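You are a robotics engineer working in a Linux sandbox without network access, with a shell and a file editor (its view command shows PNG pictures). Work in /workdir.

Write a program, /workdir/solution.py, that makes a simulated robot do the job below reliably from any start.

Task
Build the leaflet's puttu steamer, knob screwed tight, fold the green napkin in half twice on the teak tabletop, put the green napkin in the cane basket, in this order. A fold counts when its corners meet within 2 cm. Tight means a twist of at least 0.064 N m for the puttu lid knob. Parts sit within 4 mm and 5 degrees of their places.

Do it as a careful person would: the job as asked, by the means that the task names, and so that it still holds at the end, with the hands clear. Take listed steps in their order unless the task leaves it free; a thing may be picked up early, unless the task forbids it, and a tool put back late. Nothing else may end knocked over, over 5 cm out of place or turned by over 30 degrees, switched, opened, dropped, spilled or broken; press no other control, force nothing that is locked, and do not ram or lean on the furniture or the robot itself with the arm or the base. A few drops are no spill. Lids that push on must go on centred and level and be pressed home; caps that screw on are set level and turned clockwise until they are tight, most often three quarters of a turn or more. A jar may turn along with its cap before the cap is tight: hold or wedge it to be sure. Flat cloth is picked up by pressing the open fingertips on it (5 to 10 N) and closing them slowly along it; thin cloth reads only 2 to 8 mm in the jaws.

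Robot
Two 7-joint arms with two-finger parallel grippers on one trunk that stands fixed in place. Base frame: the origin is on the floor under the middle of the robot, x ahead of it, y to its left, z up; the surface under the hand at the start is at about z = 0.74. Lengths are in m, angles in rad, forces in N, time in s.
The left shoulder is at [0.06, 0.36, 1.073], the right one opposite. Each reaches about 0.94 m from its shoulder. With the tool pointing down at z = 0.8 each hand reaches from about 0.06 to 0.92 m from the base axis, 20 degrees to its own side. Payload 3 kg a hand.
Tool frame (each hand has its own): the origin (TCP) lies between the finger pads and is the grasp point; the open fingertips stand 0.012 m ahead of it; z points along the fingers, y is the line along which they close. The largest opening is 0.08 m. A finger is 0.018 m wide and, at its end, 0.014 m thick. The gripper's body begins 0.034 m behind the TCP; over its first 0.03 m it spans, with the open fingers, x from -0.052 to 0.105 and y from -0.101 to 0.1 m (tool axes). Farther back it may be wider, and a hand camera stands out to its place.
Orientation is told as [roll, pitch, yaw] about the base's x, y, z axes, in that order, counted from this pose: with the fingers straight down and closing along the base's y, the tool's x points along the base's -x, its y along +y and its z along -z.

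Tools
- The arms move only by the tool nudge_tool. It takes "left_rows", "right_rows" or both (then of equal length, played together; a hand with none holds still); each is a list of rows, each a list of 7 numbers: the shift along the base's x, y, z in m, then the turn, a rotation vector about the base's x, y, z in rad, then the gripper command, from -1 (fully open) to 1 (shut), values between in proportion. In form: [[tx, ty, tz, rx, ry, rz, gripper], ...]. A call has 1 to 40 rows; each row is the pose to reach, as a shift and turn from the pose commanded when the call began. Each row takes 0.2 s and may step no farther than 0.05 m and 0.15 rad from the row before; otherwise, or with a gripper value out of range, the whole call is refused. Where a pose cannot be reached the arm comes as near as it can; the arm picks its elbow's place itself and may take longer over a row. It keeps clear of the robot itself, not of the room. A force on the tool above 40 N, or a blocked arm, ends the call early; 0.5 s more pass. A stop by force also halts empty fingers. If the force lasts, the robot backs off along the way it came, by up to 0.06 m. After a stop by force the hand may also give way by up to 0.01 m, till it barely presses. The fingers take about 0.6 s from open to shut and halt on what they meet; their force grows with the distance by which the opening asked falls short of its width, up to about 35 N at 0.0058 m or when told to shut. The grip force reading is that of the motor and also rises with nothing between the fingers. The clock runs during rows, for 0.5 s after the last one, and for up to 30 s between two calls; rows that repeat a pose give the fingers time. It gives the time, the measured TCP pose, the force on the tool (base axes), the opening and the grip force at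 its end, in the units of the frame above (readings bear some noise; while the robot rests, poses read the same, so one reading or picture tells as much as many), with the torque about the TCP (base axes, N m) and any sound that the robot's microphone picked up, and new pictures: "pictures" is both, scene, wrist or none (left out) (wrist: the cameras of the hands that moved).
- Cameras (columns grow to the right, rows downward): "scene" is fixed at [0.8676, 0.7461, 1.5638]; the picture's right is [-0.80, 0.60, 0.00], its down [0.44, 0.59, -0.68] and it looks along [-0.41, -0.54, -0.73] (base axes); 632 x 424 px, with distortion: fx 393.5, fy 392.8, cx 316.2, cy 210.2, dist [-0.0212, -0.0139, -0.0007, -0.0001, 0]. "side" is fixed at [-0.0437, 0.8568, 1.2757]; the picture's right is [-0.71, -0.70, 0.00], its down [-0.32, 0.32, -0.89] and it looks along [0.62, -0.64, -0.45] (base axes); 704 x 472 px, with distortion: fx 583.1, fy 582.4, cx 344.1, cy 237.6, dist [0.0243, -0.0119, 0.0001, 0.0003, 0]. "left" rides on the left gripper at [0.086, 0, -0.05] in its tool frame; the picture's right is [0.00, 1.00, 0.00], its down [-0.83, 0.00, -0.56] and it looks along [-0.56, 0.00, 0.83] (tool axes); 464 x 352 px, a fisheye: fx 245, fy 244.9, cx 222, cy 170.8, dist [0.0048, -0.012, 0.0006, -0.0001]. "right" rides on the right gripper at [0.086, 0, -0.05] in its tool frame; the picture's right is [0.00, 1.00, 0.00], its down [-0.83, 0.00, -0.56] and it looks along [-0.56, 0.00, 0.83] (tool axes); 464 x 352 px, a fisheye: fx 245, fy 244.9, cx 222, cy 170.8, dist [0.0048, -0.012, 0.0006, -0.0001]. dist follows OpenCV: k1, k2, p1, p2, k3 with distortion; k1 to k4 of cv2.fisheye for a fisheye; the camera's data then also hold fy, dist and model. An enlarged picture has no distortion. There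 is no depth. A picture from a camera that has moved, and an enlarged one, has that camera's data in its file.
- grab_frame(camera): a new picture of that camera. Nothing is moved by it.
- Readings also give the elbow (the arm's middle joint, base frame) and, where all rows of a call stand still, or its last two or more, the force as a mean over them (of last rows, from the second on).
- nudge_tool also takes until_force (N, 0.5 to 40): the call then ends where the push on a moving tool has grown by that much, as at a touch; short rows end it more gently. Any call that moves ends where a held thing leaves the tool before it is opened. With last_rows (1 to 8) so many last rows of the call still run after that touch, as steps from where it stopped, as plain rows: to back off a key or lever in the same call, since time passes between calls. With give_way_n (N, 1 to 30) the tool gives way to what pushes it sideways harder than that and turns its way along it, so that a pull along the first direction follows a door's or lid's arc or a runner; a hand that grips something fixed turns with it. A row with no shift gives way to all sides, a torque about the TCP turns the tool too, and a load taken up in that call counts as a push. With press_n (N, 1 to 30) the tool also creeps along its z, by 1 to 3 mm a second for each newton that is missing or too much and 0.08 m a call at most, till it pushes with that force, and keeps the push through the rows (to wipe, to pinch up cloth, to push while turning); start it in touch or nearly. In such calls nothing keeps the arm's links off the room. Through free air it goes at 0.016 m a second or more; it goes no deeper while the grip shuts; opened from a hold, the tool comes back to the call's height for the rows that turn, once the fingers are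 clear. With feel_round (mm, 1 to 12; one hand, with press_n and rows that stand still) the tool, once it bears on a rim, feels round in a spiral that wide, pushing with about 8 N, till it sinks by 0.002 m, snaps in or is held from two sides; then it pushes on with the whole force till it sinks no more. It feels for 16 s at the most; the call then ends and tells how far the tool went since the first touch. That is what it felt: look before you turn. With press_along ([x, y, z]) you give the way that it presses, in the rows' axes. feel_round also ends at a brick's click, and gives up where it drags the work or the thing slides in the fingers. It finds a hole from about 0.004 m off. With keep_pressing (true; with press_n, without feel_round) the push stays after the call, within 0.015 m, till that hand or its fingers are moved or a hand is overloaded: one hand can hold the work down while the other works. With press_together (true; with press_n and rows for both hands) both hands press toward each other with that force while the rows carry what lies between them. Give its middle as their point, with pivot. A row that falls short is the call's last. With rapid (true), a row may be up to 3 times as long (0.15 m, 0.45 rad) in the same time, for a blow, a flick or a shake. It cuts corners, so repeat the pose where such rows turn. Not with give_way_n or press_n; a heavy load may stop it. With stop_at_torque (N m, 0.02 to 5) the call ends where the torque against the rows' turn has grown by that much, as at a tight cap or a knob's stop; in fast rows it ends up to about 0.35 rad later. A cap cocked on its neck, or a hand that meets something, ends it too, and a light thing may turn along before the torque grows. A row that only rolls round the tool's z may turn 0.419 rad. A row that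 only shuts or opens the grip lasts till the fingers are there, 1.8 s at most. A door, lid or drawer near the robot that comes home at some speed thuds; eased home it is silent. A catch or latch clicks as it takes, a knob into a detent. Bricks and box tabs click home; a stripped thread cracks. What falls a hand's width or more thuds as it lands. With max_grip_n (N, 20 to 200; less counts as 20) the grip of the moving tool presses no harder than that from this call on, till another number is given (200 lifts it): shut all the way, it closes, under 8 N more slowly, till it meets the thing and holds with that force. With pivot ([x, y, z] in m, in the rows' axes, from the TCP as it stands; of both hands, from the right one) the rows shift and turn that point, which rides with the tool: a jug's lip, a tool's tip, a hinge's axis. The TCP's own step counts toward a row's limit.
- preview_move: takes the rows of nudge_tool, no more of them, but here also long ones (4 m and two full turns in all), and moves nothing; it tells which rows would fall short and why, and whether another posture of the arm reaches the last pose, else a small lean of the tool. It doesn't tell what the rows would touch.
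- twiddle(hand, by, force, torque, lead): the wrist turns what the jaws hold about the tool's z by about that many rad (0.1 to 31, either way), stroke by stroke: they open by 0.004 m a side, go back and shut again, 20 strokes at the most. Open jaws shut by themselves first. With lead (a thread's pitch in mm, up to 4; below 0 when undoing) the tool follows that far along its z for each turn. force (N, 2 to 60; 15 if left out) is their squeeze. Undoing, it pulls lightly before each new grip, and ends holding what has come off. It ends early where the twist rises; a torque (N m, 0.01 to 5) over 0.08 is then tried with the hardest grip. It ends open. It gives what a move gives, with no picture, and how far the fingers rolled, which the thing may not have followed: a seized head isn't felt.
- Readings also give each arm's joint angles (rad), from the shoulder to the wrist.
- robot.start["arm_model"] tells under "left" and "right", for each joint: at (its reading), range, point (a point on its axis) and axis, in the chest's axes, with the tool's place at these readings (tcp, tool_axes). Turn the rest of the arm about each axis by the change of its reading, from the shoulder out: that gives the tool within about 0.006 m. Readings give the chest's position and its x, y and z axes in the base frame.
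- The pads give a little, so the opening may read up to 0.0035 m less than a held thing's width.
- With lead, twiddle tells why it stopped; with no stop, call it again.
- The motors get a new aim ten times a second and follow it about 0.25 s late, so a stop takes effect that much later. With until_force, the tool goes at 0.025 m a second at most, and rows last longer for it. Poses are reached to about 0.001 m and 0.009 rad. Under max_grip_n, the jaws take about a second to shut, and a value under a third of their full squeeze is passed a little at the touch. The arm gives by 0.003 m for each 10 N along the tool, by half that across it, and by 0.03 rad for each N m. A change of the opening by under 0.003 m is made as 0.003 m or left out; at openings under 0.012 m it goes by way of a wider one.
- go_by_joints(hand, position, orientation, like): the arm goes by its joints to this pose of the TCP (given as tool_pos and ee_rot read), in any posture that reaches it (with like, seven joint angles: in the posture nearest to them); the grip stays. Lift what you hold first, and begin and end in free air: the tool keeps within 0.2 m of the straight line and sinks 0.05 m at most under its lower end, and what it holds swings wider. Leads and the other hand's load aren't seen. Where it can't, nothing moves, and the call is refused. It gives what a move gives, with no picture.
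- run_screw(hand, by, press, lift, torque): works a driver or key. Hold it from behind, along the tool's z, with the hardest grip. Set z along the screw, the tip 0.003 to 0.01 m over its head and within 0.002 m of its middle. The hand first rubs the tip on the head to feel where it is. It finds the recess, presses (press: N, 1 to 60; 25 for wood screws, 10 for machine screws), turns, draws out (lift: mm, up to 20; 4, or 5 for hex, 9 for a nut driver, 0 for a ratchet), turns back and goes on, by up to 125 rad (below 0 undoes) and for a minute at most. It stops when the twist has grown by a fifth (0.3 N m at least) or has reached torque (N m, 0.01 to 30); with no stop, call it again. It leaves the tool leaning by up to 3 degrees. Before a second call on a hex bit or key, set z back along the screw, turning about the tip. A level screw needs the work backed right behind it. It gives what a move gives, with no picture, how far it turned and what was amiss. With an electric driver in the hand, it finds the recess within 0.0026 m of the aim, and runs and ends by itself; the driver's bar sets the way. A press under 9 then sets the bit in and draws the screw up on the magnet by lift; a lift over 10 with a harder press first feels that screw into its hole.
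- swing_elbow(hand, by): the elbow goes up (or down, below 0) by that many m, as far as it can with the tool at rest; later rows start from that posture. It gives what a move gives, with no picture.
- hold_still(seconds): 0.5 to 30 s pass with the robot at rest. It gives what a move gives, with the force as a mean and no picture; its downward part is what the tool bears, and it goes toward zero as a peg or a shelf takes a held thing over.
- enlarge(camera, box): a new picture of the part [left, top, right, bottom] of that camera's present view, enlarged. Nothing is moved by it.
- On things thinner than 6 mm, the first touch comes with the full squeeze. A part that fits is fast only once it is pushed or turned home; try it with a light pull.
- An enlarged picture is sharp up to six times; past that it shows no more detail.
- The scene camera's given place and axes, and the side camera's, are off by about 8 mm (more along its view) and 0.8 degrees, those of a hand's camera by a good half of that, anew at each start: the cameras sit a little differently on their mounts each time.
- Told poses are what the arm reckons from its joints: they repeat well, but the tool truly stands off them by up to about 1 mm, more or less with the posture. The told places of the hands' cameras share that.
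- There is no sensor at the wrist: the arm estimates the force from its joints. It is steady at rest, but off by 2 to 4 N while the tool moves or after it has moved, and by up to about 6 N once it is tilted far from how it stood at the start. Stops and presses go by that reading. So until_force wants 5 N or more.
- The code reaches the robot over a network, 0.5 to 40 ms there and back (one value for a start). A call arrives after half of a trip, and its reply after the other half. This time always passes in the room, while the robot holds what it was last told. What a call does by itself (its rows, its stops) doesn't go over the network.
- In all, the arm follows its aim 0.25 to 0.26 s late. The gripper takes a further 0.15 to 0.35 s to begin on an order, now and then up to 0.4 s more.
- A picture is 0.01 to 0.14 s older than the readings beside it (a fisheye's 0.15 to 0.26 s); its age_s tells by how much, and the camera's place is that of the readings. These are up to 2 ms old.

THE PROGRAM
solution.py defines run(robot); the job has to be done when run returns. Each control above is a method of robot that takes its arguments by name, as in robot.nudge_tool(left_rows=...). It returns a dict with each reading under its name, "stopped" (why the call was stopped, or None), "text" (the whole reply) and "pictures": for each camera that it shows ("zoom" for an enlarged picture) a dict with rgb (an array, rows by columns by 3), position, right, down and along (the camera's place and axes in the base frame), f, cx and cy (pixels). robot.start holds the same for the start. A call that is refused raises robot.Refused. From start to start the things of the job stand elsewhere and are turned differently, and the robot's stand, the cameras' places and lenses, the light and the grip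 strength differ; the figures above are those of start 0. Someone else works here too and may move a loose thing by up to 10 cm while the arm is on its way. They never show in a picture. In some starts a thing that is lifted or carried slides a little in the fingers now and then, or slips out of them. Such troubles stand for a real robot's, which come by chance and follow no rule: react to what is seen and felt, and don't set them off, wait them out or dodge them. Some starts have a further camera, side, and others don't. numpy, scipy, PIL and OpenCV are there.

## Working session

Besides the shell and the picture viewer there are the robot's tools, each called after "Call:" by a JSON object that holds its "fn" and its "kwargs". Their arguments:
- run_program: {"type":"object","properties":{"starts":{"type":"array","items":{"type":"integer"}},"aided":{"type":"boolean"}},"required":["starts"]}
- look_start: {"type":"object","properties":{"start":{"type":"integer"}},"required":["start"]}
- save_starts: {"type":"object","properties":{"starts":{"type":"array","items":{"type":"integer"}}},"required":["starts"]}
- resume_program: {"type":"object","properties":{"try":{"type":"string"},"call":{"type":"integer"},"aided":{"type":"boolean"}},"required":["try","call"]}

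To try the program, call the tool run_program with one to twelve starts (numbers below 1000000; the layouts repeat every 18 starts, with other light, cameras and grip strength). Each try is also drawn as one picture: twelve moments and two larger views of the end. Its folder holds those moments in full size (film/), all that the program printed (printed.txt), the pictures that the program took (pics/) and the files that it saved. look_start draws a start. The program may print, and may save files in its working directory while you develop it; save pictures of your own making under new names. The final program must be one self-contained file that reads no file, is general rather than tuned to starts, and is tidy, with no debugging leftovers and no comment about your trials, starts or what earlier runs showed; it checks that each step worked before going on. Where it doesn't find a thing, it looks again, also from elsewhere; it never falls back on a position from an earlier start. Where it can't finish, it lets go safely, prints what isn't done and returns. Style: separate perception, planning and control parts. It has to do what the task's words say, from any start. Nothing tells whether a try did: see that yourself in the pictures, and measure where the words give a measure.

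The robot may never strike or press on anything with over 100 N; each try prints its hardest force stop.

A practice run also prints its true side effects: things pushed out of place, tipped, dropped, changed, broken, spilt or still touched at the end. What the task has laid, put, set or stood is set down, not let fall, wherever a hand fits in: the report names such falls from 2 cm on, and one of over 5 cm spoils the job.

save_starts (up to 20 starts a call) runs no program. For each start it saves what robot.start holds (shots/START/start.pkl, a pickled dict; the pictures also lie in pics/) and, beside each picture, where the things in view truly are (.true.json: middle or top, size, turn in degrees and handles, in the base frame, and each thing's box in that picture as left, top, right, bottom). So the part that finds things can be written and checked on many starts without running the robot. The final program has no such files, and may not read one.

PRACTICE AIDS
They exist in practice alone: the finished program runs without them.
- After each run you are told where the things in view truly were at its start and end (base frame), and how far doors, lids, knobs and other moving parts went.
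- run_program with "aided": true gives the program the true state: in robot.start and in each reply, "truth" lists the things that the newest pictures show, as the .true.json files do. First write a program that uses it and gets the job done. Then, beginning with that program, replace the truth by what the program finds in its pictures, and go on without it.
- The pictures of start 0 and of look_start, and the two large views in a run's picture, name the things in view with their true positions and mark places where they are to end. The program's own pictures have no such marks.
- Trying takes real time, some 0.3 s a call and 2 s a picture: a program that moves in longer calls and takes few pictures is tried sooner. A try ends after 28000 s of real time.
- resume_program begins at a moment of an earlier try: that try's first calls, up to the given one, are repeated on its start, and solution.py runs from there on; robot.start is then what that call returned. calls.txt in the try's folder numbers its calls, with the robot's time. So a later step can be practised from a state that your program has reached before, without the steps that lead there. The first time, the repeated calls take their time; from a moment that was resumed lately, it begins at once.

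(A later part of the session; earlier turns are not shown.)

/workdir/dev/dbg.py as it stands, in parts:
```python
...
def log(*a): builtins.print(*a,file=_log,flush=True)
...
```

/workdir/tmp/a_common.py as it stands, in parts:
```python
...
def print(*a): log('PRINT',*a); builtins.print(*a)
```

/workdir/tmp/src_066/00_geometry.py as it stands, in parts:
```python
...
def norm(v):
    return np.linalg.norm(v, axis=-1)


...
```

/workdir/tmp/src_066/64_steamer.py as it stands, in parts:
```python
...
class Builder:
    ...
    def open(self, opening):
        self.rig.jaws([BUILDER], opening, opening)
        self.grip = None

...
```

View /workdir/tmp/a.png

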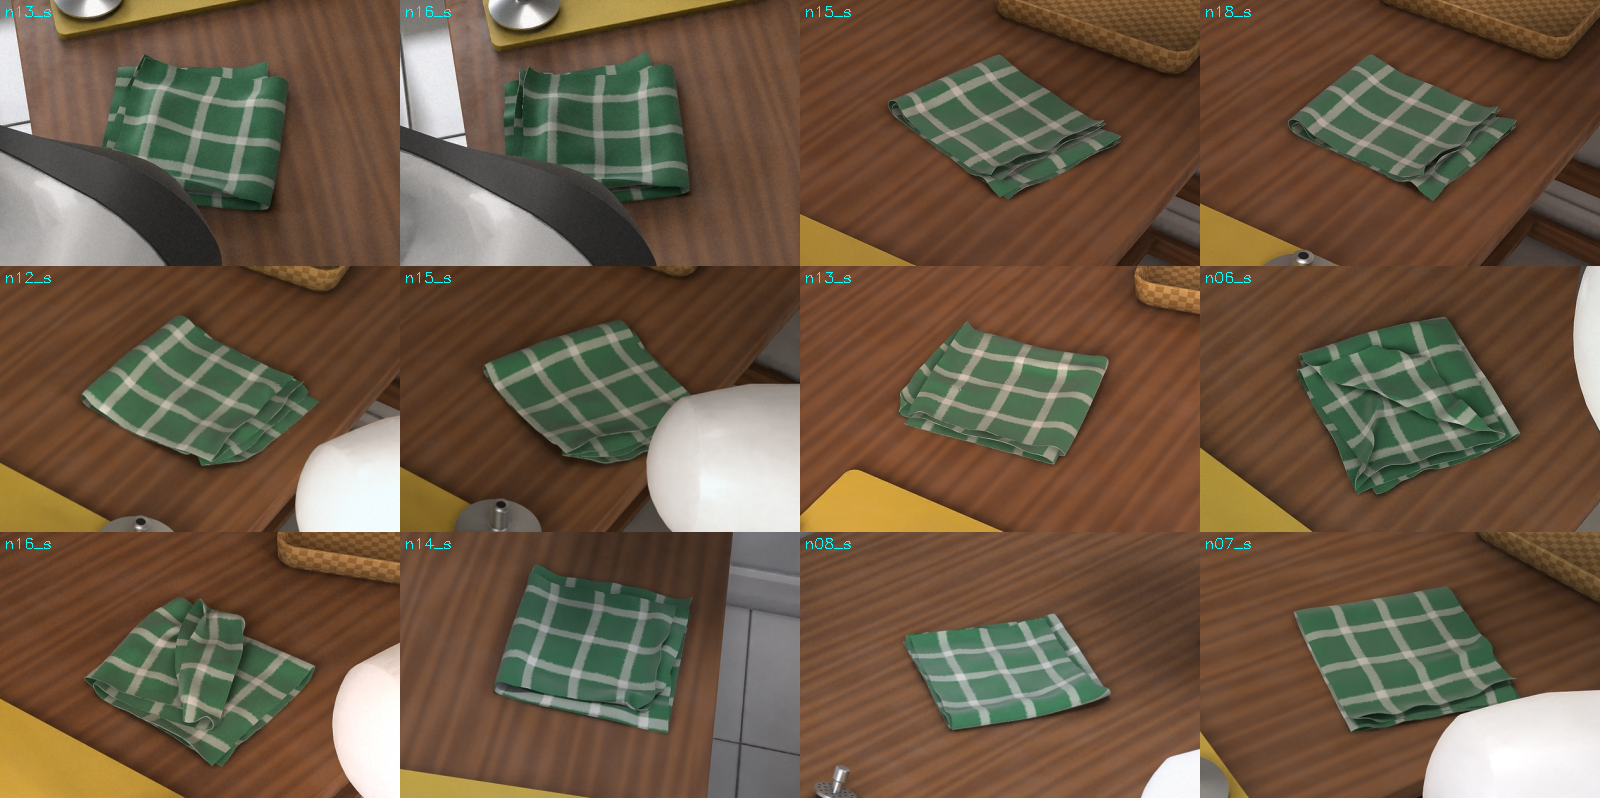

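```bash
cd /workdir; sed -n 1,3p runs/066_start253/trace.txt | cut -c1-600; grep -n -A14 'PLAN turn' runs/066_start253/log.txt | cut -c1-160 | head -30; sed -n 153,163p runs/066_start253/trace.txt | cut -c1-500; cat dev/exp.sh; grep -n 'trace' dev/*.py | head -5
```

```text
#1 t=2.1 go_by_joints swing travel<park<overviews<overlook<short_survey {'hand': 'right'} r p [0.38, -0.38, 1.0499] r [-0.002, -0.002, 0.0] w 0.08 gf 0.1 F [1.6, -0.1, 0.3] T [0.14, 0.36, 0.09] 
#2 t=6.5 go_by_joints swing travel<overviews<overlook<short_survey<run {'hand': 'left'} l p [0.5434, 0.1997, 1.2377] r [0.003, 0.428, -3.14] w 0.08 gf 0.1 F [0.0, 0.7, 0.3] T [-0.08, 0.25, 0.23] 
#3 t=7.5 hold_still wait overviews<overlook<short_survey<run<run {'seconds': 0.5} l p [0.5433, 0.1999, 1.2377] r [0.003, 0.428, -3.138] w 0.08 gf 0.0 F [0.0, 0.5, 0.2] T [-0.06, 0.25, 0.24] 
34: PLAN turn span 0.141 -6>-7 [95, 193] run 0.00 (0.0, 0.15) lr
35-  pinch [0.0054, 0.0036] z [0.9, 0.0] #158
36-  covered 0.00
37-  covered 0.00
38-  held [0.0043, 0.0023] [0.0043, 0.0023]
39-  press lr 6 [16, 16] [5, 5]
40-  press lr 5 [16, 17] [5, 4]
41-LOOK n07 0.25 f2 1 [184, 184] d [4, 11, 11, 19, 24, 27] z [12, 4, 0, 0] #190 t383 real 1087
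42-   back [17, 1] true 0(18,3,12) 1(-3,11,4) 2(-4,11,0) 3(3,3,0) xy 24 3d 27
43- PULL left 11 dir 167 dip 0.014 0.0 4 [16] [5]
44-LOOK n08 0.25 f2 1 [182, 182] d [4, 10, 10, 13, 15, 18] z [11, 3, 0, 0] #206 t407 real 1135
45-   back [11, 2] true 0(11,3,11) 1(-1,7,3) 2(-3,7,0) 3(5,0,0) xy 14 3d 18
46- PULL left 5 dir 164 dip 0.014 0.0 3 [16] [4]
47-LOOK n09 0.25 f2 1 [183, 182] d [4, 10, 10, 13, 14, 17] z [11, 3, 0, 0] #220 t423 real 1170
48-   back [11, 1] true 0(11,6,11) 1(0,11,3) 2(-2,10,0) 3(6,3,0) xy 14 3d 17
#153 t=330.1 nudge_tool play follow<glide<pinch<pinch<carry_out {'left_rows': 3, 'right_rows': 3} l p [0.7368, 0.2314, 0.7568] r [-0.033, -0.002, -1.676] w 0.0516 gf 0.1 F [-0.2, 1.4, -0.4] T [0.01, 0.17, 0.07] r p [0.7222, 0.091, 0.7591] r [0.035, -0.152, 1.459] w 0.052 gf 0.1 F [-0.1, 0.4, -0.1] T [0.14, 0.02, 0.17] 
#154 t=330.8 nudge_tool play bear_down<bd<pinch<pinch<carry_out {'left_rows': 1, 'right_rows': 1} l p [0.7366, 0.2313, 0.7549] r [-0.028, 0.0, -1.675] w 0.0512 gf 0.1 F [-3.5, 2.3, 5.5] T [-0.03, 0.0, 0.09] r p [0.7222, 0.0913, 0.7552] r [0.033, -0.152, 1.457] w 0.0518 gf 0.0 F [-2.9, 0.0, 2.2] T [0.02, -0.1, 0.11] 
#155 t=331.5 nudge_tool play bear_down<bd<pinch<pinch<carry_out {'left_rows': 1, 'right_rows': 1} l p [0.7366, 0.2313, 0.7549] r [-0.026, 0.0, -1.676] w 0.0512 gf 0.1 F [-3.4, 2.2, 5.2] T [-0.06, 0.02, 0.09] r p [0.7224, 0.0914, 0.755] r [0.029, -0.15, 1.457] w 0.0516 gf 0.0 F [-4.8, -1.5, 4.3] T [-0.03, -0.12, 0.01] 
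#156 t=332.2 nudge_tool play bear_down<bd<pinch<pinch<carry_out {'left_rows': 1, 'right_rows': 1} l p [0.7367, 0.2312, 0.7548] r [-0.026, 0.0, -1.676] w 0.051 gf 0.0 F [-4.9, 2.3, 7.1] T [-0.06, -0.04, 0.11] r p [0.7224, 0.0915, 0.755] r [0.029, -0.15, 1.457] w 0.0516 gf 0.0 F [-4.5, -1.4, 4.0] T [-0.01, -0.11, 0.02] 
#157 t=332.9 nudge_tool play bear_down<bd<pinch<pinch<carry_out {'left_rows': 1, 'right_rows': 1} l p [0.7367, 0.2313, 0.7548] r [-0.024, 0.0, -1.675] w 0.0511 gf 0.1 F [-4.5, 2.4, 7.0] T [-0.07, -0.04, 0.09] r p [0.7226, 0.0916, 0.755] r [0.029, -0.15, 1.456] w 0.0515 gf 0.1 F [-5.9, -2.1, 5.7] T [-0.05, -0.12, -0.02] 
#158 t=335.2 nudge_tool play work_jaws<pinch<pinch<carry_out<carry_out {'left_rows': 9, 'right_rows': 9} l p [0.7123, 0.2329, 0.7548] r [-0.045, -0.002, -1.677] w 0.0054 gf 10.7 F [1.6, -0.4, 4.8] T [-0.21, 0.18, 0.02] r p [0.6978, 0.094, 0.7551] r [0.048, -0.152, 1.457] w 0.0036 gf 5.4 F [2.1, 0.9, 6.6] T [0.16, 0.15, 0.1] 
#159 t=336.7 nudge_tool play follow<peel<carry_out<carry_out<fold_again {'left_rows': 5, 'right_rows': 5} l p [0.6865, 0.2373, 0.7953] r [-0.049, 0.0, -1.677] w 0.0043 gf 5.7 F [0.6, 0.2, -0.2] T [-0.1, 0.15, -0.13] r p [0.6717, 0.0953, 0.7958] r [-0.011, -0.204, 1.468] w 0.0023 gf 45.4 F [0.0, 1.5, -1.8] T [0.2, 0.03, -0.05] 
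#160 t=336.7 grab_frame glance peel<carry_out<carry_out<fold_again<advance {'camera': 'left'} l p [0.6865, 0.2373, 0.7953] r [-0.049, 0.0, -1.677] w 0.0043 gf 5.7 F [0.6, 0.2, -0.2] T [-0.1, 0.15, -0.13] 
#161 t=336.7 grab_frame glance peel<carry_out<carry_out<fold_again<advance {'camera': 'right'} l p [0.6865, 0.2373, 0.7953] r [-0.049, 0.0, -1.677] w 0.0043 gf 5.7 F [0.6, 0.2, -0.2] T [-0.1, 0.15, -0.13] 
#162 t=337.4 nudge_tool play follow<carry_out<carry_out<fold_again<advance {'left_rows': 1, 'right_rows': 1} l p [0.6882, 0.2365, 0.7982] r [-0.042, -0.004, -1.677] w 0.0043 gf 5.8 F [0.4, 1.0, -0.5] T [-0.1, 0.34, -0.07] r p [0.6736, 0.0968, 0.7999] r [-0.017, -0.2, 1.472] w 0.0023 gf 44.7 F [-0.8, 0.2, -1.4] T [0.27, 0.05, 0.07] 
#163 t=341.4 nudge_tool play follow<lower<lower_<carry_out<carry_out {'left_rows': 17, 'right_rows': 17} l p [0.4467, 0.2628, 0.759] r [-0.039, 0.005, -1.702] w 0.0043 gf 6.1 F [0.4, -0.8, 0.5] T [0.03, 0.18, 0.04] r p [0.4285, 0.1244, 0.762] r [0.032, -0.153, 1.442] w 0.0023 gf 45.2 F [0.2, 0.6, 2.3] T [0.21, -0.09, 0.21] 
#!/bin/bash
# solution.py = all sources + debug helpers + experiment from stdin
cd /workdir; cat src/*.py dev/dbg.py - > solution.py; python3 -m py_compile solution.py
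dev/dbg.py:1:import builtins, pickle, time, json, os, sys, traceback
dev/dbg.py:2:_trace=open('trace.txt','w')
dev/dbg.py:15:    builtins.print('#%d t=%s %s'%(s.ncall,R['time'],control),sys._getframe(1).f_code.co_name,'<'.join(f.name for f in traceback.extract_stack()[-7:-2][::-1]),{a:(len(b) if a.endswith('rows') else b) for a,b in k.items() if a not in('like','position','orientation','box')},*['%s p %s r %s w %s gf %s F %s T %s'%(h[0],R[h+'_tool_pos'],R[h+'_ee_rot'],R[h+'_grip_width'],R[h+'_grasp_force'],R[h+'_wrist_force'],R[h+'_wrist_torque']) for h in hs],r['stopped'] or '',file=_trace,flush=True)
dev/dbg.py:34:        import traceback
dev/dbg.py:37:        except Exception: log(traceback.format_exc())
```

```bash
cd /workdir; cat > tmp/h1.py <<'E'
import re,sys,glob,numpy as np
from scipy.spatial.transform import Rotation as Ro
FD=np.diag([-1,1,-1.])
def parse(l):
    o={}
    for m in re.finditer(r'\b([lr]) p (\[.*?\]) r (\[.*?\]) w (\S+) gf (\S+) F (\[.*?\]) T (\[.*?\])',l):
        o[m[1]]=dict(p=np.array(eval(m[2])),R=Ro.from_euler('xyz',eval(m[3])).as_matrix()@FD,w=float(m[4]),F=np.array(eval(m[6])),T=np.array(eval(m[7])))
    return o
for d in sorted(sum([glob.glob('runs/%s_start*'%r) for r in sys.argv[2:]],[])):
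    tr={int(l.split()[0][1:]):l for l in open(d+'/trace.txt') if l.startswith('#')}; L=open(d+'/log.txt').read().split('\n'); kind=None
    for i,l in enumerate(L):
        if 'PLAN' in l: kind=l.split()[1]; plan=l
        if 'pinch [' in l and kind==sys.argv[1]:
            n=int(l.split('#')[1]); a=n
            while 'follow<glide' not in tr[a]: a-=1
            b=a+1
            while 'bear_down' in tr[b+1]: b+=1
            A,B,C=parse(tr[a]),parse(tr[b]),parse(tr[n]); s=''
            for h in B:
                way=(A[h]['p']-C[h]['p'])*(1,1,0); way/=np.linalg.norm(way) # toward the outer finger
                y=B[h]['R'][:,1]*np.sign(B[h]['R'][:,1]@way); w=B[h]['w']
                def low(sg):
                    return min((B[h]['p']+B[h]['R'][:,2]*.012+sg*y*(w/2+t)+B[h]['R'][:,0]*x)[2] for t in(0,.014) for x in(-.009,.009))-.74
                dF=B[h]['F']-A[h]['F']; dT=B[h]['T']-A[h]['T']-np.cross(B[h]['R'][:,2]*.012,dF)
                arm=-(dT@np.cross([0,0,1],way))/max(dF[2],1)
                s+=' %s out %.1f pin %.1f F %.1f arm %3.0f |'%(h,1000*low(1),1000*low(-1),dF[2],1000*arm)
            nxt=next((x for x in L[i:] if x.startswith('LOOK') or 'PRINT' in x),''); bk=next((x for x in L[i:i+12] if 'back' in x and 'true' in x),'')
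            print(d[5:].replace('_start','/'),s,(bk[bk.index('true')+5:] if bk and 'PRINT' not in nxt else nxt[nxt.find(' d '):].split('#')[0] if 'LOOK' in nxt else nxt[:30]))
E
python tmp/h1.py turn 066 065; echo; python tmp/h1.py stow 066 065
```

```text
065/216  l out -0.4 pin 1.6 F 7.0 arm  32 | r out 0.4 pin 2.7 F 5.6 arm  26 |  d [6, 10, 13, 26, 26, 29] z [0, 0, 6, 0] 
065/217  l out 0.1 pin 1.9 F 6.3 arm  15 | r out 0.4 pin 2.5 F 7.3 arm  46 |  d [10, 13, 17, 17, 20, 24] z [0, 13, 7, 0] 
065/219  l out 0.3 pin 2.6 F 5.3 arm   9 | r out 0.2 pin 2.4 F 5.7 arm   8 |  d [13, 15, 18, 21, 22, 24] z [0, 13, 7, 0] 
065/220  l out 1.1 pin 3.2 F 6.7 arm  38 | r out 0.5 pin 2.8 F 6.5 arm  17 |  d [3, 10, 11, 11, 12, 13] z [1, 7, 2, 1] 
065/221  l out 0.2 pin 2.8 F 6.6 arm  28 | r out -0.2 pin 2.1 F 6.5 arm  65 | PRINT a layer stayed on the ta
065/221  l out 0.1 pin 2.1 F 8.1 arm  16 | r out -0.1 pin 2.2 F 6.2 arm  38 |  d [14, 14, 19, 22, 24, 36] z [0, 9, 15, 2] 
065/222  l out -0.2 pin 1.7 F 5.4 arm  32 | r out -0.2 pin 2.1 F 6.5 arm  90 |  d [9, 13, 20, 45, 53, 53] z [0, 1, 6, 0] 
065/223  l out 0.1 pin 2.2 F 6.0 arm  33 | r out 0.4 pin 2.5 F 6.6 arm  13 |  d [7, 15, 17, 68, 69, 72] z [0, 0, 6, 15] 
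065/225  l out 1.0 pin 3.0 F 5.6 arm  76 | r out 0.2 pin 2.3 F 6.7 arm  26 |  d [10, 10, 12, 18, 19, 26] z [11, 0, 0, 12] 
066/228  l out 0.2 pin 2.5 F 5.6 arm  16 | r out 0.6 pin 2.2 F 7.5 arm  34 |  d [3, 19, 21, 157, 158, 160] z [5, 1, 1, 4] 
066/228  l out 0.3 pin 2.6 F 6.1 arm  40 | r out 0.6 pin 3.0 F 6.0 arm  27 | PRINT a layer stayed on the ta
066/228  l out 0.1 pin 2.1 F 6.1 arm  41 | r out 0.5 pin 2.6 F 7.0 arm  42 | 0(9,15,16) 1(26,15,22) 2(18,7,0) 3(28,0,3) xy 24 3d 28
066/231  l out -0.4 pin 1.6 F 7.0 arm  44 | r out 0.4 pin 2.5 F 6.2 arm  12 | 0(-8,16,0) 1(2,1,2) 2(4,11,7) 3(3,7,7) xy 18 3d 18
066/234  l out 0.2 pin 2.6 F 7.2 arm  42 | r out 0.3 pin 2.4 F 6.6 arm  24 | 0(1,5,3) 1(2,11,0) 2(12,7,16) 3(0,6,6) xy 12 3d 19
066/235  l out -0.5 pin 1.8 F 7.1 arm  23 | r out 0.0 pin 2.1 F 7.1 arm  51 | PRINT a layer stayed on the ta
066/235  l out -0.8 pin 1.3 F 8.5 arm  46 | r out 0.1 pin 2.2 F 6.2 arm  51 | 0(17,11,2) 1(12,20,10) 2(18,-1,0) 3(11,33,1) xy 35 3d 35
066/237  l out 0.3 pin 2.3 F 6.0 arm  10 | r out 0.4 pin 2.5 F 5.4 arm  33 | 0(22,9,16) 1(16,3,0) 2(0,9,0) 3(37,1,8) xy 38 3d 39
066/243  l out 1.1 pin 3.2 F 6.2 arm  42 | r out 0.6 pin 3.1 F 5.8 arm  68 | 0(4,4,10) 1(13,5,3) 2(1,20,0) 3(17,17,7) xy 19 3d 19
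066/246  l out 0.1 pin 2.7 F 7.2 arm  36 | r out -0.4 pin 1.6 F 6.8 arm  42 | 0(8,7,11) 1(4,7,0) 2(0,1,0) 3(3,3,10) xy 10 3d 15
066/249  l out 0.4 pin 2.5 F 6.3 arm  28 | r out 0.1 pin 2.4 F 6.1 arm  23 |  d [9, 23, 64, 66, 86, 89] z [0, 1, 2, 3] 
066/252  l out 0.3 pin 2.4 F 6.4 arm  30 | r out 0.0 pin 2.5 F 5.7 arm  39 | 0(37,5,24) 1(17,13,2) 2(4,4,0) 3(33,-5,17) xy 34 3d 41
066/253  l out 1.9 pin 3.4 F 7.4 arm  36 | r out 0.7 pin 2.5 F 5.8 arm  39 | 0(18,3,12) 1(-3,11,4) 2(-4,11,0) 3(3,3,0) xy 24 3d 27
066/261  l out -0.2 pin 2.1 F 5.4 arm  39 | r out 0.0 pin 2.3 F 7.5 arm  22 | 0(19,11,9) 1(9,0,0) 2(1,4,0) 3(29,7,11) xy 29 3d 31

065/216  l out -0.2 pin 2.0 F 6.3 arm  65 | r out 0.1 pin 3.0 F 6.2 arm   1 |  d [31, 58, 122, 138, 151, 168] z [5, 5, 5, 54] 
065/217  l out 0.2 pin 2.5 F 6.3 arm  29 | r out 0.3 pin 2.9 F 7.2 arm -10 |  d [10, 11, 12, 23, 26, 30] z [5, 21, 15, 6] 
065/219  l out 0.2 pin 2.9 F 8.3 arm   7 | r out 0.2 pin 2.8 F 7.8 arm  -6 | PRINT the hands could not foll
065/220  l out 1.0 pin 3.0 F 7.5 arm  49 | r out 0.3 pin 2.9 F 7.0 arm -21 | PRINT the hands could not foll
065/221  l out 0.2 pin 3.2 F 7.0 arm   6 | r out -0.2 pin 2.6 F 6.2 arm -29 |  d [20, 28, 30, 35, 39, 43] z [5, 15, 33, 10] 
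065/223  l out -0.2 pin 1.9 F 8.1 arm  34 | r out 0.3 pin 3.1 F 6.3 arm -57 |  d [17, 22, 25, 26, 35, 38] z [5, 5, 16, 25] 
065/225  l out 0.7 pin 3.3 F 6.4 arm -14 | r out 0.5 pin 2.9 F 6.4 arm  20 |  d [12, 13, 21, 23, 32, 42] z [14, 5, 5, 17] 
066/231  l out 0.4 pin 2.1 F 7.7 arm -62 | r out 0.4 pin 2.1 F 5.6 arm -14 |  d [18, 19, 73, 75, 89, 90] z [43, 13, 6, 28] 
066/234  l out 0.4 pin 1.7 F 5.9 arm  13 | r out 1.4 pin 3.1 F 6.4 arm -36 | 0(5,20,4) 1(1,29,3) 2(24,1,15) 3(3,11,4) xy 36 3d 38
066/235  l out -1.2 pin 0.9 F 6.4 arm -53 | r out 0.4 pin 2.1 F 6.2 arm -29 |  d [21, 49, 54, 58, 63, 106] z [5, 4, 5, 10] 
066/237  l out 0.4 pin 1.9 F 6.5 arm -26 | r out 1.2 pin 2.9 F 7.3 arm -14 |  d [22, 30, 30, 34, 34, 46] z [23, 5, 9, 12] 
066/243  l out 0.8 pin 2.6 F 5.5 arm -55 | r out 1.6 pin 3.1 F 6.4 arm -20 |  d [27, 38, 139, 154, 161, 175] z [44, 61, 10, 6] 
066/246  l out 0.7 pin 3.0 F 6.9 arm -21 | r out -0.4 pin 1.4 F 6.7 arm -43 | PRINT the hands could not foll
066/246  l out 0.8 pin 2.8 F 6.3 arm -69 | r out -0.3 pin 1.7 F 6.1 arm -40 |  d [4, 20, 40, 42, 50, 51] z [14, 5, 5, 16] 
066/252  l out 0.6 pin 2.4 F 7.6 arm -27 | r out 0.4 pin 2.2 F 6.7 arm -31 | 0(45,8,22) 1(22,13,-1) 2(9,-1,0) 3(5,13,9) xy 40 3d 44
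066/253  l out 1.7 pin 3.2 F 6.0 arm -23 | r out 1.2 pin 3.0 F 7.0 arm -45 | 0(28,-2,8) 1(14,6,3) 2(2,8,0) 3(-2,18,0) xy 36 3d 37
066/261  l out 0.6 pin 2.6 F 6.7 arm -52 | r out 1.1 pin 2.8 F 7.1 arm -10 | 0(10,19,23) 1(3,2,0) 2(15,11,9) 3(18,17,13) xy 21 3d 29
```

```bash
cd /workdir; cat dev/dbg.py; grep -n 'def room_of' -A14 dev/t_lays.py; head -3 runs/066_start234/log.txt; tail -n 45 runs/063*/solution.py | cut -c1-220; cat src/62_pilot.py | sed -n 1,60p
```

```text
import builtins, pickle, time, json, os, sys, traceback
_trace=open('trace.txt','w')
np.set_printoptions(precision=4,suppress=True,linewidth=170)
_log=open('log.txt','w'); T0=time.time()
def log(*a): builtins.print(*a,file=_log,flush=True)
TRUTH={}
_call=Rig.call
def _note(r):
    for t in r.get('truth') or []: TRUTH[t['name']+('T' if 'top' in t else '')]=t
def call(s,control,**k):
    r=_call(s,control,**k); _note(r); s.ncall=getattr(s,'ncall',0)+1
    odd=[l for l in r['text'].split('\n') if not l.startswith(('time','left_','right_','chest','left joints allow','right joints allow','taken','stops so far')) and 'cx and cy' not in l]
    if odd: log('  #%d t=%s'%(s.ncall,s.readings['time']),control,' | '.join(odd)[:400])
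    R=s.readings; hs=[h for h in HANDS if h+'_rows' in k or k.get('hand')==h] or ['left']
    builtins.print('#%d t=%s %s'%(s.ncall,R['time'],control),sys._getframe(1).f_code.co_name,'<'.join(f.name for f in traceback.extract_stack()[-7:-2][::-1]),{a:(len(b) if a.endswith('rows') else b) for a,b in k.items() if a not in('like','position','orientation','box')},*['%s p %s r %s w %s gf %s F %s T %s'%(h[0],R[h+'_tool_pos'],R[h+'_ee_rot'],R[h+'_grip_width'],R[h+'_grasp_force'],R[h+'_wrist_force'],R[h+'_wrist_torque']) for h in hs],r['stopped'] or '',file=_trace,flush=True)
    return r
Rig.call=call
def state(g,h,tag=''):
    r=g.readings; log(tag,h,'#%d'%g.ncall,'t',r['time'],'real %.0f'%(time.time()-T0),'p',g.pose(h).p,'rot',r[h+'_ee_rot'],'F',g.force(h),'w',g.width(h),'gf',r[h+'_grasp_force'],'q',np.round(g.joints(h),2))
def keep(name,v):
    v=pickle.loads(pickle.dumps({k:(x.p,x.R) if isinstance(x,Pose) else x for k,x in vars(v).items() if k not in('raw_colours','hidden','mount')}|{'error':v.mount.error,'cast':v.mount.cast,'truth':dict(TRUTH)}))
    pickle.dump(v,open(name+'.vw','wb'))
def _project(c,P):
    A=np.array([c['right'],c['down'],c['along']]); q=(np.array(P)-c['position'])@A.T
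    return np.stack([c['cx']+c['f']*q[:,0]/q[:,2],c['cy']+c['f']*q[:,1]/q[:,2]],1)
_cams={}
def zoom_at(g,name,P,rad,cam='scene'):
    if cam not in _cams: _cams[cam]=g.robot.start['pictures'].get(cam) or g.call('grab_frame',camera=cam)['pictures'][cam]
    c=_cams[cam]; H,W=c['rgb'].shape[:2]; u=_project(c,np.array([P]))[0]; k=c['f']*rad/norm(np.array(P)-c['position'])
    try: p=g.call('enlarge',camera=cam,box=[int(x) for x in (max(0,u[0]-k),max(0,u[1]-k),min(W,u[0]+k),min(H,u[1]+k))])['pictures']['zoom']; cv2.imwrite(name+'.png',p['rgb'][:,:,::-1])
    except StepFailed: pass
def guarded(f):
    def run(robot):
        import traceback
        P=Pilot(robot); P.rig.ncall=0; _note(robot.start)
        try: f(P)
        except Exception: log(traceback.format_exc())
        log('end t %s real %.0f'%(P.rig.readings['time'],time.time()-T0))
    return run
NAMES={POT:'puttu pot',NOZZLE:'steam nozzle',CUP:'puttu cup',SIEVE:'sieve disc',LID:'puttu cup lid',KNOB:'puttu lid knob'}
def tpose(S):
    t=TRUTH[NAMES[S]]; R=turn(UP*np.radians(t['yaw'])); c=np.array(t['centre'])
    return Pose(c-R@[.0245 if S is CUP else 0,0,S.height/2],R)
def tlog(tag,*Ss):
    for S in Ss:
        t=TRUTH[NAMES[S]]; log(' ',tag,S.name,'foot',tpose(S).p,'yaw',t['yaw'],'tilt',t['tilt'])
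def cd(tag):
    if 'green napkin' not in TRUTH: return
    c=np.array(TRUTH['green napkin']['own_corners']); log(tag,'dist',{f'{i}{j}':round(1000*norm(c[i]-c[j])) for i,j in itertools.combinations(range(4),2)},c.tolist())
    return c
def draw_nap(N,view,truth=None,marks=()):
    P=N.plan; im=sample(view.rgb,view.project(P.grid))[:,:,::-1].copy(); I=lambda p:tuple(np.round(P.cells(np.array(p))).astype(int))
    for p,h in zip(N.outline,N.hem):
        cv2.circle(im,I(p),1,(255,80,0) if h>.3 else (0,0,0),-1)
    for t in N.tips:
        if t.likeness>.3: cv2.putText(im,'%.2f'%t.likeness,I(t.p-.025*t.inward-[0,.02,0]),0,.7,(0,255,255),2)

    if truth and 'green napkin' in truth:
      for i,c in enumerate(truth['green napkin']['own_corners']): cv2.circle(im,I(c),4,(0,0,255),-1); cv2.putText(im,'%d:%d'%(i,round(c[2]*1000-741)),I(np.array(c)+[.022,.004,0]),0,.6,(80,80,255),2)
    for m in marks: cv2.drawMarker(im,I(m),(255,255,0),0,22,2)
    cv2.putText(im,'%.2f'%N.share,(5,im.shape[0]-8),0,.8,(255,255,255),2)
    return im[::-1,::-1] if 0 else im
def restore(P,s):
    g=P.rig; R=P.room; D=SAVED[s]; TRUTH.update({k:v for k,v in D['truth'].items() if k not in TRUTH})
    P.mount.cast=np.array(D['cast']); P.mount.error=np.array(D['error'])
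    t=TRUTH['teak tabletopT']['top']; R.front=t[0]-.39; R.ends=(t[1]-.7775,t[1]+.7775)
    def fp(n,off): t=TRUTH[n]; return frame(at_height(t['centre'],TABLE),np.radians(t['yaw']+off))
    R.board=fp('yellow prep board',90); R.basket=fp('cane basket',90); R.leaflet=fp('puttu steamer leaflet',90)@frame(vec(-.0965,0,0),0)
    R.parts={S:tpose(S) for S in PARTS if NAMES[S] in TRUTH}; c=np.array(TRUTH['green napkin']['corners']+TRUTH['green napkin']['own_corners']); R.napkin=c*[1,1,0]+[0,0,TABLE]
def closeup(P,name,p,d=.2,el=.5,r=.06,yaws=ALL_ROUND):
    try: v=P.look(np.array([p]),r,(d,d+.04),(el,el+.15,el+.3),yaws); cv2.imwrite(name+'.png',v.rgb[:,:,::-1])
    except StepFailed as e: log('closeup',name,e)
2:def room_of(T):
3-    R=Room(); t=T['teak tabletopT']['top']; R.front=t[0]-.39; R.ends=(t[1]-.7775,t[1]+.7775)
4-    fp=lambda n,off: frame(at_height(T[n]['centre'],TABLE),np.radians(T[n]['yaw']+off))
5-    R.board=fp('yellow prep board',90); R.basket=fp('cane basket',90); R.leaflet=fp('puttu steamer leaflet',90)@frame(vec(-.0965,0,0),0)
6-    R.parts={POT:Pose(np.array(T['puttu pot']['centre'])-UP*.049,np.eye(3))}; return R
7-def nap(v,R):
8-    c=np.array(v.truth['green napkin']['corners']+v.truth['green napkin']['own_corners'])
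9-    return Napkin(Plan(v,c.min(0)-.09,c.max(0)+.09,TABLE+.002),R.front)
10-src=open('/workdir/dev/dbg.py').read(); exec(src[src.index('def draw_nap'):src.index('def restore')])
11-if __name__=='__main__':
12-  os.makedirs('/workdir/tmp/pl',exist_ok=True); os.system('rm -f /workdir/tmp/pl/*')
13-  for n,f in enumerate(sys.argv[1:]):
14-    v=vload(f); R=room_of(v.truth); N=nap(v,R); S=Space(Rig(FakeRobot(0)).arms,R); t=time.time(); D=lambda q:np.degrees(heading(q.R[:,0]))
15-    try:
16-        if N.is_folded(2): C=plan_stowing(S,N,bounding_rectangle(N.outline)[0])
dips 0.028 0.022
mount [ 1.6464 -1.3973  2.3414  1.7683 10.2121 -6.8822] front 0.29000000000000004
  #23 t=50.0 nudge_tool stopped in row 1 (left hand): the force on the tool changed by as much as was asked; the commanded pose now lies on the row's line, as far along as the tool got
def stroke(F,lines):
    im=draw_nap(SH['N'],SH['view'],TRUTH); I=lambda p:tuple(np.round(SH['N'].plan.cells(np.array(p))).astype(int)); ok=[]
    for l in lines:
        s=plan_stroke(F.pilot.space(),l,STROKE_HEIGHT,'left'); ok.append(s[0][0] if s else '-'); cv2.arrowedLine(im,I(l[0]),I(l[1]),(255,255,0) if s else (0,0,255),1)
    cv2.imwrite(SH['name']+'.png',im); log(' STROKE',''.join(ok)); _stroke(F,lines)
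Folder.open_flaps=stroke
_iron=Folder.iron
def iron(F,N):
    s=plan_ironing(F.pilot.space(),N,F.folds); log(' IRON',s and (s[0][0],mm(norm(s[1][1].p-s[1][0].p)))); _iron(F,N)
Folder.iron=iron
_taut=Folder.draw_taut
def taut(s,c):
    r=_taut(s,c); log('  taut %.3f -> %.3f'%(c.hang.span,r)); return r
Folder.draw_taut=taut
_pinch=Folder.pinch
def pinch(s,c):
    try: _pinch(s,c)
    finally: log('  pinch',[s.rig.width(h) for h in c.sides],'z',[round(1000*float(s.rig.pose(h).p[2]-c.picks[h].p[2]),1) for h in c.sides],'#%d'%s.rig.ncall)
Folder.pinch=pinch
_brush=Folder.brush_out
def brush(s,hands,ahead):
    p=s.rig.pose(hands[0]).p; _brush(s,hands,ahead); log('  brush %.3f open %.3f'%((s.rig.pose(hands[0]).p-p)@ahead,s.rig.opening[hands[0]]))
Folder.brush_out=brush
_share=green_share
def green_share(v,p):
    r=_share(v,p); log('  covered %.2f'%r); return r
def st(F,tag):
    c=snap(F.rig); q=F.folds[-1].inverse()@c; log(tag,'x',mm(q[:,0]-q[:,0].mean()),'y',mm(q[:,1]-q[:,1].mean()),'z',mm(c[:,2]-F.room.floor(c)),'d',spread(c),'#%d'%F.rig.ncall)
_lower=Folder.lower
def lower(F,C,d):
    if len(F.folds)==2:
        st(F,'  hangs'); zoom_at(F.rig,SH['name']+'_h',F.rig.pose(list(d)[0]).p-[0,0,.08],.16)
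    _lower(F,C,d)
    if len(F.folds)==2: st(F,'  laid')
Folder.lower=lower
@guarded
def run(P):
    restore(P,145); g=P.rig; R=P.room; F=Folder(P); c=snap(g); N=F.look()
    F.folds=[frame(N.middle,heading(N.middle-c.mean(0)))]
    for i in range(7):
        try:
            if F.advance(): break
        except StepFailed as e: print(e)
        if F.folds: st(F,'now')
        if time.time()-T0>600: break
# ---------------------------------------------------------------------------
# Control: moving about the room and looking
# ---------------------------------------------------------------------------

class Pilot:
    """Takes the hands from place to place and keeps the picture of the room."""

    def __init__(self, robot):
        self.rig, self.room, self.mount = Rig(robot), Room(), Mount()

    def space(self, without=()):
        return Space(self.rig.arms, self.room, without)

    def travel(self, hand, goal):
        """Go to the goal, straight if it is near and the way is free, else over everything and down on it from above."""
        rig, space = self.rig, self.space()
        if space.is_short_way(hand, rig.pose(hand), goal, rig.joints(hand)):
            rig.move(hand, goal, spin=0.7)
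            return
        up, over = space.route(hand, rig.pose(hand), goal, rig.opening[hand])
        if norm(up.p - rig.pose(hand).p) > 0.005:
            rig.follow({hand: [up]})
        try:
            rig.swing(hand, over)
        except StepFailed:
            rig.swing(hand, space.parked(hand))
            rig.swing(hand, over)
        if norm(goal.p - rig.pose(hand).p) > 0.004:
            rig.move(hand, goal)

    def park(self, hand):
        place = self.space().parked(hand)
        if norm(self.rig.pose(hand).p - place.p) > 0.05:
            self.travel(hand, place)

    def lens(self):
        return self.rig.call("grab_frame", camera=LOOKER)["pictures"][LOOKER]

    def glance(self, hand):
        """The whole picture of a hand's camera; that of the hand which does not look about is taken to show mostly teak."""
        rig = self.rig
        view = View(rig.call("grab_frame", camera=hand)["pictures"][hand], rig.pose(hand), rig.width(hand), self.mount)
        if hand != LOOKER:
            view.mount = Mount(cast=colour_cast(view))
        return view

    def picture(self, points, margin):
        """A picture from the looking hand, enlarged round the points."""
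        rig = self.rig
        tool, opening = rig.pose(LOOKER), rig.width(LOOKER)
        pixels = vec(self.lens["cx"], self.lens["cy"]) + self.lens["f"] * sight_angles(tool, points)
        border = self.lens["f"] * margin / norm(points.mean(axis=0) - tool @ CAMERA_MOUNT)
        box = np.array([pixels.min(axis=0) - border, pixels.max(axis=0) + border]).clip(0, self.lens["rgb"].shape[1::-1])
        return View(rig.call("enlarge", camera=LOOKER, box=box.astype(int).ravel().tolist())["pictures"]["zoom"], tool, opening, self.mount)

    def look(self, points, margin, distances, elevations, yaws=ALL_ROUND):
        self.park(other(LOOKER))
        self.travel(LOOKER, plan_look(self.space(), self.rig.joints(LOOKER), points, distances, elevations, yaws))
        self.rig.wait(0.5)
```

```bash
cd /workdir; cat src/30_napkin.py; sed -n 60,145p src/62_pilot.py
```

```text
# ---------------------------------------------------------------------------
# Perception: the napkin
# ---------------------------------------------------------------------------

NAPKIN_SIDE = 0.36
HALF = NAPKIN_SIDE / 2
PLAID_STRIPE, PLAID_PERIOD, PLAID_MARGIN = 0.011, 0.05, 0.03
OUTLINE_STEP = 0.002
SQUARE = np.array([(1, -1), (1, 1), (-1, 1), (-1, -1)])
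HEMS = HALF * np.linspace(np.roll(SQUARE, 1, axis=0), SQUARE, 6, axis=1)


@dataclass(frozen=True, eq=False)
class Tip:
    """A point of the outline that sticks out, the two edges that leave it, and how much it looks like a corner."""
    index: int
    p: np.ndarray
    edges: np.ndarray
    likeness: float

    @property
    def may_be_corner(self):
        return self.likeness > 0.5 or self.edges[0] @ self.edges[1] > 0

    @property
    def inward(self):
        return unit(self.edges.sum(axis=0))


def is_green(warmth, yellowness):
    return (yellowness > 0.35) & (warmth < 0.3)


def napkin_patch(plan):
    green = plan.morph(plan.seen & is_green(plan.warmth, plan.yellowness), cv2.MORPH_OPEN, 0.003)
    body = largest_patch(plan.morph(green, cv2.MORPH_CLOSE, 0.021))
    if body.sum() * plan.step ** 2 < 0.004:
        raise StepFailed("the napkin is not in sight")
    return body


def rough_napkin(view):
    """Points round the napkin, wherever on the table the view shows it; none where it does not."""
    plan = whole_table(view)
    try:
        return plan.outline(napkin_patch(plan))[::10]
    except StepFailed:
        return np.empty((0, 3))


def green_share(view, points):
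    colours = sample(view.colours, view.project(points))
    return np.mean(is_green(colours[:, WARMTH], colours[:, YELLOWNESS]))


def evenly_spaced(loop, spacing):
    loop = ndimage.gaussian_filter1d(loop, 1.0, axis=0, mode="wrap")
    loop = np.r_[loop, loop[:1]]
    along = np.r_[0, np.cumsum(norm(np.diff(loop, axis=0)))]
    return np.stack([np.interp(np.arange(0, along[-1], spacing), along, values) for values in loop.T], axis=1)


class Napkin:
    """The napkin as it lies; its outline runs anticlockwise."""

    def __init__(self, plan, front):
        self.plan = plan
        body = napkin_patch(plan)
        cloth = plan.seen & (plan.warmth < LEAST_WARMTH) & plan.morph(body, cv2.MORPH_DILATE, 0.025) & (body | (plan.grid[..., 0] > front + 0.004))
        self.mask = largest_patch(plan.morph(cloth, cv2.MORPH_OPEN, 0.003) | body)
        self.share = self.mask.sum() * plan.step ** 2 / NAPKIN_SIDE ** 2
        self.whole = not (plan.morph(self.mask, cv2.MORPH_DILATE, 0.007) & ~np.pad(plan.seen[1:-1, 1:-1], 1)).any()
        self.stripes = np.clip(1.25 - 1.5 * plan.yellowness / np.percentile(plan.yellowness[body], 65), 0, 1) * self.mask
        self.outline = evenly_spaced(plan.outline(self.mask), OUTLINE_STEP)
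        self.middle = plan.grid[self.mask].mean(axis=0)
        self.tangents = unit(np.roll(self.outline, -6, axis=0) - np.roll(self.outline, 6, axis=0))

    def run(self, index, steps):
        return np.take(self.outline, index + np.asarray(steps), axis=0, mode="wrap")

    def tips(self):
        ahead, behind = np.roll(self.outline, -12, axis=0) - self.outline, np.roll(self.outline, 12, axis=0) - self.outline
        sharpness = np.where(np.cross(ahead, behind)[:, 2] > 0, (unit(ahead) * unit(behind)).sum(axis=1), -1)
        peaks = (sharpness > -0.85) & (sharpness == ndimage.maximum_filter1d(sharpness, 17, mode="wrap"))
        return [self.tip_at(i) for i in np.flatnonzero(peaks)]

    def tip_at(self, index):
        runs = [self.run(index, way * np.arange(3, 24)) for way in (1, -1)]
        edges = np.array([unit(run[-8:].mean(axis=0) - run[:8].mean(axis=0)) for run in runs])
        first, second = (run.mean(axis=0) for run in runs)
        meeting = first + edges[0] * np.linalg.lstsq(edges.T, second - first, rcond=None)[0][0]
        point = meeting if norm(meeting - self.outline[index]) < 0.006 else self.outline[index]
        return Tip(index, point, edges, self.corner_likeness(point, edges))

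    def corner_likeness(self, point, edges):
        """How well the plaid at a tip matches that of a corner which lies flat (1 at best)."""
        u, v = np.meshgrid(*[np.arange(0.003, 0.056, 0.002)] * 2)
        patch = point + u[..., None] * edges[0] + v[..., None] * edges[1]
        stripes, inside = self.plan.at(self.stripes, patch), self.plan.at(self.mask, patch)
        best = 0.0
        for first, second in itertools.product(np.arange(0.021, 0.039, 0.002), repeat=2):
            pattern = np.maximum(np.abs(u - first) < PLAID_STRIPE / 2, np.abs(v - second) < PLAID_STRIPE / 2)
            best = max(best, np.corrcoef(pattern.ravel(), stripes.ravel() + 1e-9 * u.ravel())[0, 1])
        return best * inside.mean() * np.clip(2 - 2 * abs(edges[0] @ edges[1]) / 0.8, 0, 1)

    def hem(self):
        """For each point of the outline, whether a stripe keeps beside it as it does along a hem."""
        depths = np.arange(0.006, 0.056, 0.002)
        across = self.plan.at(self.stripes, self.outline[:, None] + depths[:, None] * np.cross(UP, self.tangents)[:, None])
        across = ndimage.median_filter(across, size=(17, 1), mode="wrap")
        likeness = np.array([across[:, np.abs(depths - margin) < 0.0035].mean(axis=1) - 2 * across[:, np.abs(depths - margin) > 0.009].mean(axis=1)
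                             for margin in (0.022, 0.025, 0.032, 0.035)])
        steady = ndimage.grey_opening(likeness, size=(1, 23), mode="wrap").max(axis=0) > 0.3
        return ndimage.grey_closing(steady, size=13, mode="wrap")

    def is_folded(self, times):
        """Whether the outline is the rectangle that so many folds leave and, if there are any, no flap lies on top."""
        sides = bounding_rectangle(self.outline)[1]
        expected = vec(NAPKIN_SIDE if times < 2 else HALF, NAPKIN_SIDE if times < 1 else HALF)
        fits = self.share * NAPKIN_SIDE ** 2 > (0.88, 0.88, 0.8)[times] * sides.prod() and (sides > 0.87 * expected).all() and (sides < expected + 0.022).all()
        return bool(fits and (times == 0 or Plaid(self).broken_share < 0.03))

    def corners_round(self, facing):
        """The corners of a folded napkin, anticlockwise; the first two end the side that faces the x of that frame."""
        middle = bounding_rectangle(self.outline)[0]
        middle = frame(middle.p, heading(facing.R[:, 0]) + wrap(4 * (heading(middle.R[:, 0]) - heading(facing.R[:, 0]))) / 4)
        corners = []
        for signs in SQUARE:
            local = (middle.inverse() @ self.outline)[:, :2] * signs
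            depths = local.max(axis=0) - local
            beside = [(depths[:, 1 - axis] > 0.008) & (depths[:, 1 - axis] < 0.045) & (depths[:, axis] < 0.06) for axis in (0, 1)]
            corners.append([*(signs * [np.percentile(local[near, axis], 75) if near.any() else local[:, axis].max() for axis, near in enumerate(beside)]), 0])
        return middle @ np.array(corners)


class Plaid:
    """The stripes on the napkin's upper face. Cloth coordinates run along them from a crossing near the middle."""

    def __init__(self, napkin):
        plan, wave = napkin.plan, 2 * np.pi / PLAID_PERIOD
        points, weights = plan.grid[napkin.mask][::11], napkin.stripes[napkin.mask][::11]
        angles = np.radians(np.arange(180))
        strength = np.abs((weights - weights.mean()) @ np.exp(1j * wave * points[:, :2] @ [np.cos(angles), np.sin(angles)]))
        self.napkin, self.frame = napkin, frame(napkin.middle, angles[np.argmax(strength[:90] + strength[90:])])
        self.steps = np.arange(-0.23, 0.23, 0.002)
        local = np.dstack([*np.meshgrid(self.steps, self.steps, indexing="ij"), np.zeros((len(self.steps),) * 2)])
        stripes = plan.at((napkin.stripes - 0.3).clip(0) * plan.morph(napkin.mask, cv2.MORPH_ERODE, 0.013), self.frame @ local)
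        self.warp = np.zeros_like(local)
        for axis, along in enumerate(((1, 9), (9, 1))):
            phases = ndimage.gaussian_filter(ndimage.grey_opening(stripes, along) * np.exp(-1j * wave * local[..., axis]), 8, truncate=8)
            self.warp[..., axis] = (np.angle(phases.sum()) + np.angle(phases / phases.sum())) / wave

    def warp_at(self, local):
        cells = np.clip(np.round((local[..., :2] - self.steps[0]) / 0.002).astype(int), 0, len(self.steps) - 1)
        return self.warp[cells[..., 0], cells[..., 1]]

    def coordinates(self, points):
        local = self.frame.inverse() @ points
        return (local + self.warp_at(local))[..., :2]

    def axis_toward(self, direction):
        """The one of the four ways along the stripes that is nearest to the direction."""
        local = direction @ self.frame.R
        return self.frame.R @ (np.sign(local) * (np.abs(local) == np.abs(local).max()))

    def set_back(self, corner, outward, sideways, margin):
        """How far a hem of the top layer lies inside a corner of the outline; the margin is that between the hem and its stripe."""
        reach = self.coordinates(corner - 0.02 * (outward + sideways)) @ (outward @ self.frame.R)[:2] + 0.02
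        return (reach - margin + 0.007) % PLAID_PERIOD - 0.007

    def broken_share(self):
        """The share of the face where the pattern is broken, as by a flap that lies on top."""
        napkin, plan = self.napkin, self.napkin.plan
        local = self.frame.inverse() @ plan.grid
        warp = np.dstack([cv2.GaussianBlur(self.warp_at(local)[..., axis] * napkin.mask, (0, 0), 25) for axis in (0, 1)])
        coordinates = local[..., :2] + warp / (cv2.GaussianBlur(napkin.mask * 1.0, (0, 0), 25)[..., None] + 1e-9)
        off_stripe = np.abs((coordinates + PLAID_PERIOD / 2) % PLAID_PERIOD - PLAID_PERIOD / 2).min(axis=2)
        wrong = np.where(napkin.stripes > 0.5, off_stripe > 0.009, (off_stripe < 0.002) & (napkin.stripes < 0.3))
        return plan.morph(wrong & plan.morph(napkin.mask, cv2.MORPH_ERODE, 0.011), cv2.MORPH_OPEN, 0.003).sum() / napkin.mask.sum()


class Sheet(Plaid):
    """A napkin that lies about flat, measured by its plaid.

    `shortfall` tells, for points all round the hem, how much cloth is missing there because it is turned over or under.
    """

    def __init__(self, napkin):
        super().__init__(napkin)
        outline, middles = self.coordinates(napkin.outline), []
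        for axis in (0, 1):
            reaches = vec(*(np.percentile(way * outline[way * outline[:, axis] > np.abs(outline[:, 1 - axis]), axis], 80) for way in (1, -1)))
            middles.append(min((-0.005, 0.005), key=lambda shift: np.sqrt(np.abs(reaches - (HALF + shift, HALF - shift))).sum()))
        self.centre = np.array(middles)
        self.seen = cKDTree(outline - self.centre)

    def place(self, coordinates):
        """Where the cloth with these coordinates, counted from the napkin's middle, lies or would lie if it were flat."""
        local = np.insert(self.centre + coordinates, 2, 0.0, axis=-1)
        return self.frame @ (local - self.warp_at(local - self.warp_at(local)))

    def margin(self, outward):
        """The distance between the hem that faces that way and the stripe beside it."""
        return PLAID_MARGIN + self.centre @ (self.axis_toward(outward) @ self.frame.R)[:2]

    def shortfall(self, coordinates):
        return self.seen.query(coordinates)[0]

    def lack(self, coordinates):
        """The way from the nearest point of the outline to these coordinates."""
        return coordinates - self.seen.data[self.seen.query(coordinates)[1]]

    def gaps(self):
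        """The shortfalls along each of the four hems."""
        return self.shortfall(HEMS)


        self.rig.wait(0.5)
        return self.picture(points, margin)

    def look_round(self, points, margin, distances, elevations, count):
        """Pictures of the points from so many sides, as far apart as can be reached, so that the camera's errors cancel."""
        views = [self.look(points, margin, distances, elevations)]
        for apart in (2.9, 2.3, 1.5, 1.5, 1.0)[2 * (count > 2):]:
            taken = np.array([heading(points.mean(axis=0) - view.told.p) for view in views])
            if len(views) < count:
                with contextlib.suppress(StepFailed):
                    views.append(self.look(points, margin, distances, elevations, ALL_ROUND[np.abs(wrap(ALL_ROUND[:, None] - taken)).min(axis=1) > apart]))
        return views

    def overviews(self):
        """Pictures of the whole table from high up."""
        self.park(other(LOOKER))
        for side in (0.2, 0.35, 0.05):
            self.travel(LOOKER, viewpoint(vec(0.56, side, TABLE), 0.58, np.pi, 1.5, 0.1))
            self.rig.wait(0.5)
            yield self.glance(LOOKER)

    def overlook(self):
        """Find the table and its furniture in one picture, and give that picture."""
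        for view in self.overviews():
            try:
                self.mount.cast = colour_cast(view)
                vars(self.room).update(vars(find_room(view)))
                return view
            except StepFailed as trouble:
                print(f"Looking over the table: {trouble}.")
        raise StepFailed("the table with the board and the basket cannot be made out")

    def survey(self):
        """Find everything, and with the board as a gauge the true place of the hand's camera."""
        room, overview = self.room, self.overlook()
        views = self.look_round(room.board @ (BOARD.corners * (1.15, 1.5, 1)), 0.02, (0.42, 0.38, 0.46), (1.2, 1.35, 1.05), 3)
        board = fit({BOARD: room.board}, [overview, *views], (0.012, 0.008, 0.005, 0.003, 0.002, 0.0015), mount=self.mount)[BOARD]
        vars(room).update(vars(find_room(overview)), board=board, napkin=rough_napkin(overview))
        for part in (POT, LID, NOZZLE, CUP, SIEVE, KNOB):
            pose = find_part(part, views, room)
            if pose is not None:
                room.parts[part] = pose
        room.parts = fit({BOARD: board, **room.parts}, [overview, *views], FINE, mount=self.mount)
        room.board = room.parts.pop(BOARD)
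        for part in PARTS:
            if part not in room.parts:
                room.parts[part] = self.search(part)

    def search(self, part):
        """Look for a part ever farther from where it was last seen."""
        room = self.room
        first = room.parts[part].p if part in room.parts else room.board.p
        middles = [first, *sorted((vec(room.front + 0.24, y, TABLE) for y in np.arange(-0.2, room.ends[1] - 0.1, 0.25)), key=lambda p: norm(p - first))]
        for middle, size in zip(middles, [0.15] + [0.24] * len(middles)):
            pose = find_part(part, self.look_round(middle + ring(size, 0, 8), 0.02, (0.38, 0.43, 0.33), (1.2, 1.35, 1.05), 2), room)
            if pose is not None:
                return pose
        raise StepFailed(f"the {part.name} is nowhere to be seen")

    def inspect(self, part, pose):
        """The part's pose as seen from close by, or None if it is not there."""
        middle = np.array([pose @ (UP * part.height / 2)])
        margin = 0.03 + (0.09 if part.handle else max(part.radius, part.height / 2))
        distances = 0.16 + part.height / 2 + vec(0, 0.03, 0.07, 0.12)
        views = self.look_round(middle, margin, distances, (1.15, 1.0, 1.3), 2)
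        pose = find_part(part, views, self.room)
        if part is not KNOB or pose is None:
            return pose
        if right_way_up(pose, views) is None:
            yaws = heading(pose.axis) + np.add.outer((0, np.pi), (0, -0.25, 0.25, -0.45, 0.45)).ravel()
            views.append(self.look(middle, margin, distances, (0.65, 0.8), yaws))
            pose = refine(part, pose, views)[0]
        return right_way_up(pose, views) or pose

    def locate(self, part):
        """Find the part, wherever it is now, and note its pose."""
        for attempt in range(3):
            if attempt or part not in self.room.parts:
                self.room.parts[part] = self.search(part)
            pose = self.inspect(part, self.room.parts[part])
            if pose is not None:
                self.room.parts[part] = pose
                return pose
        raise StepFailed(f"the {part.name} cannot be made out")
```

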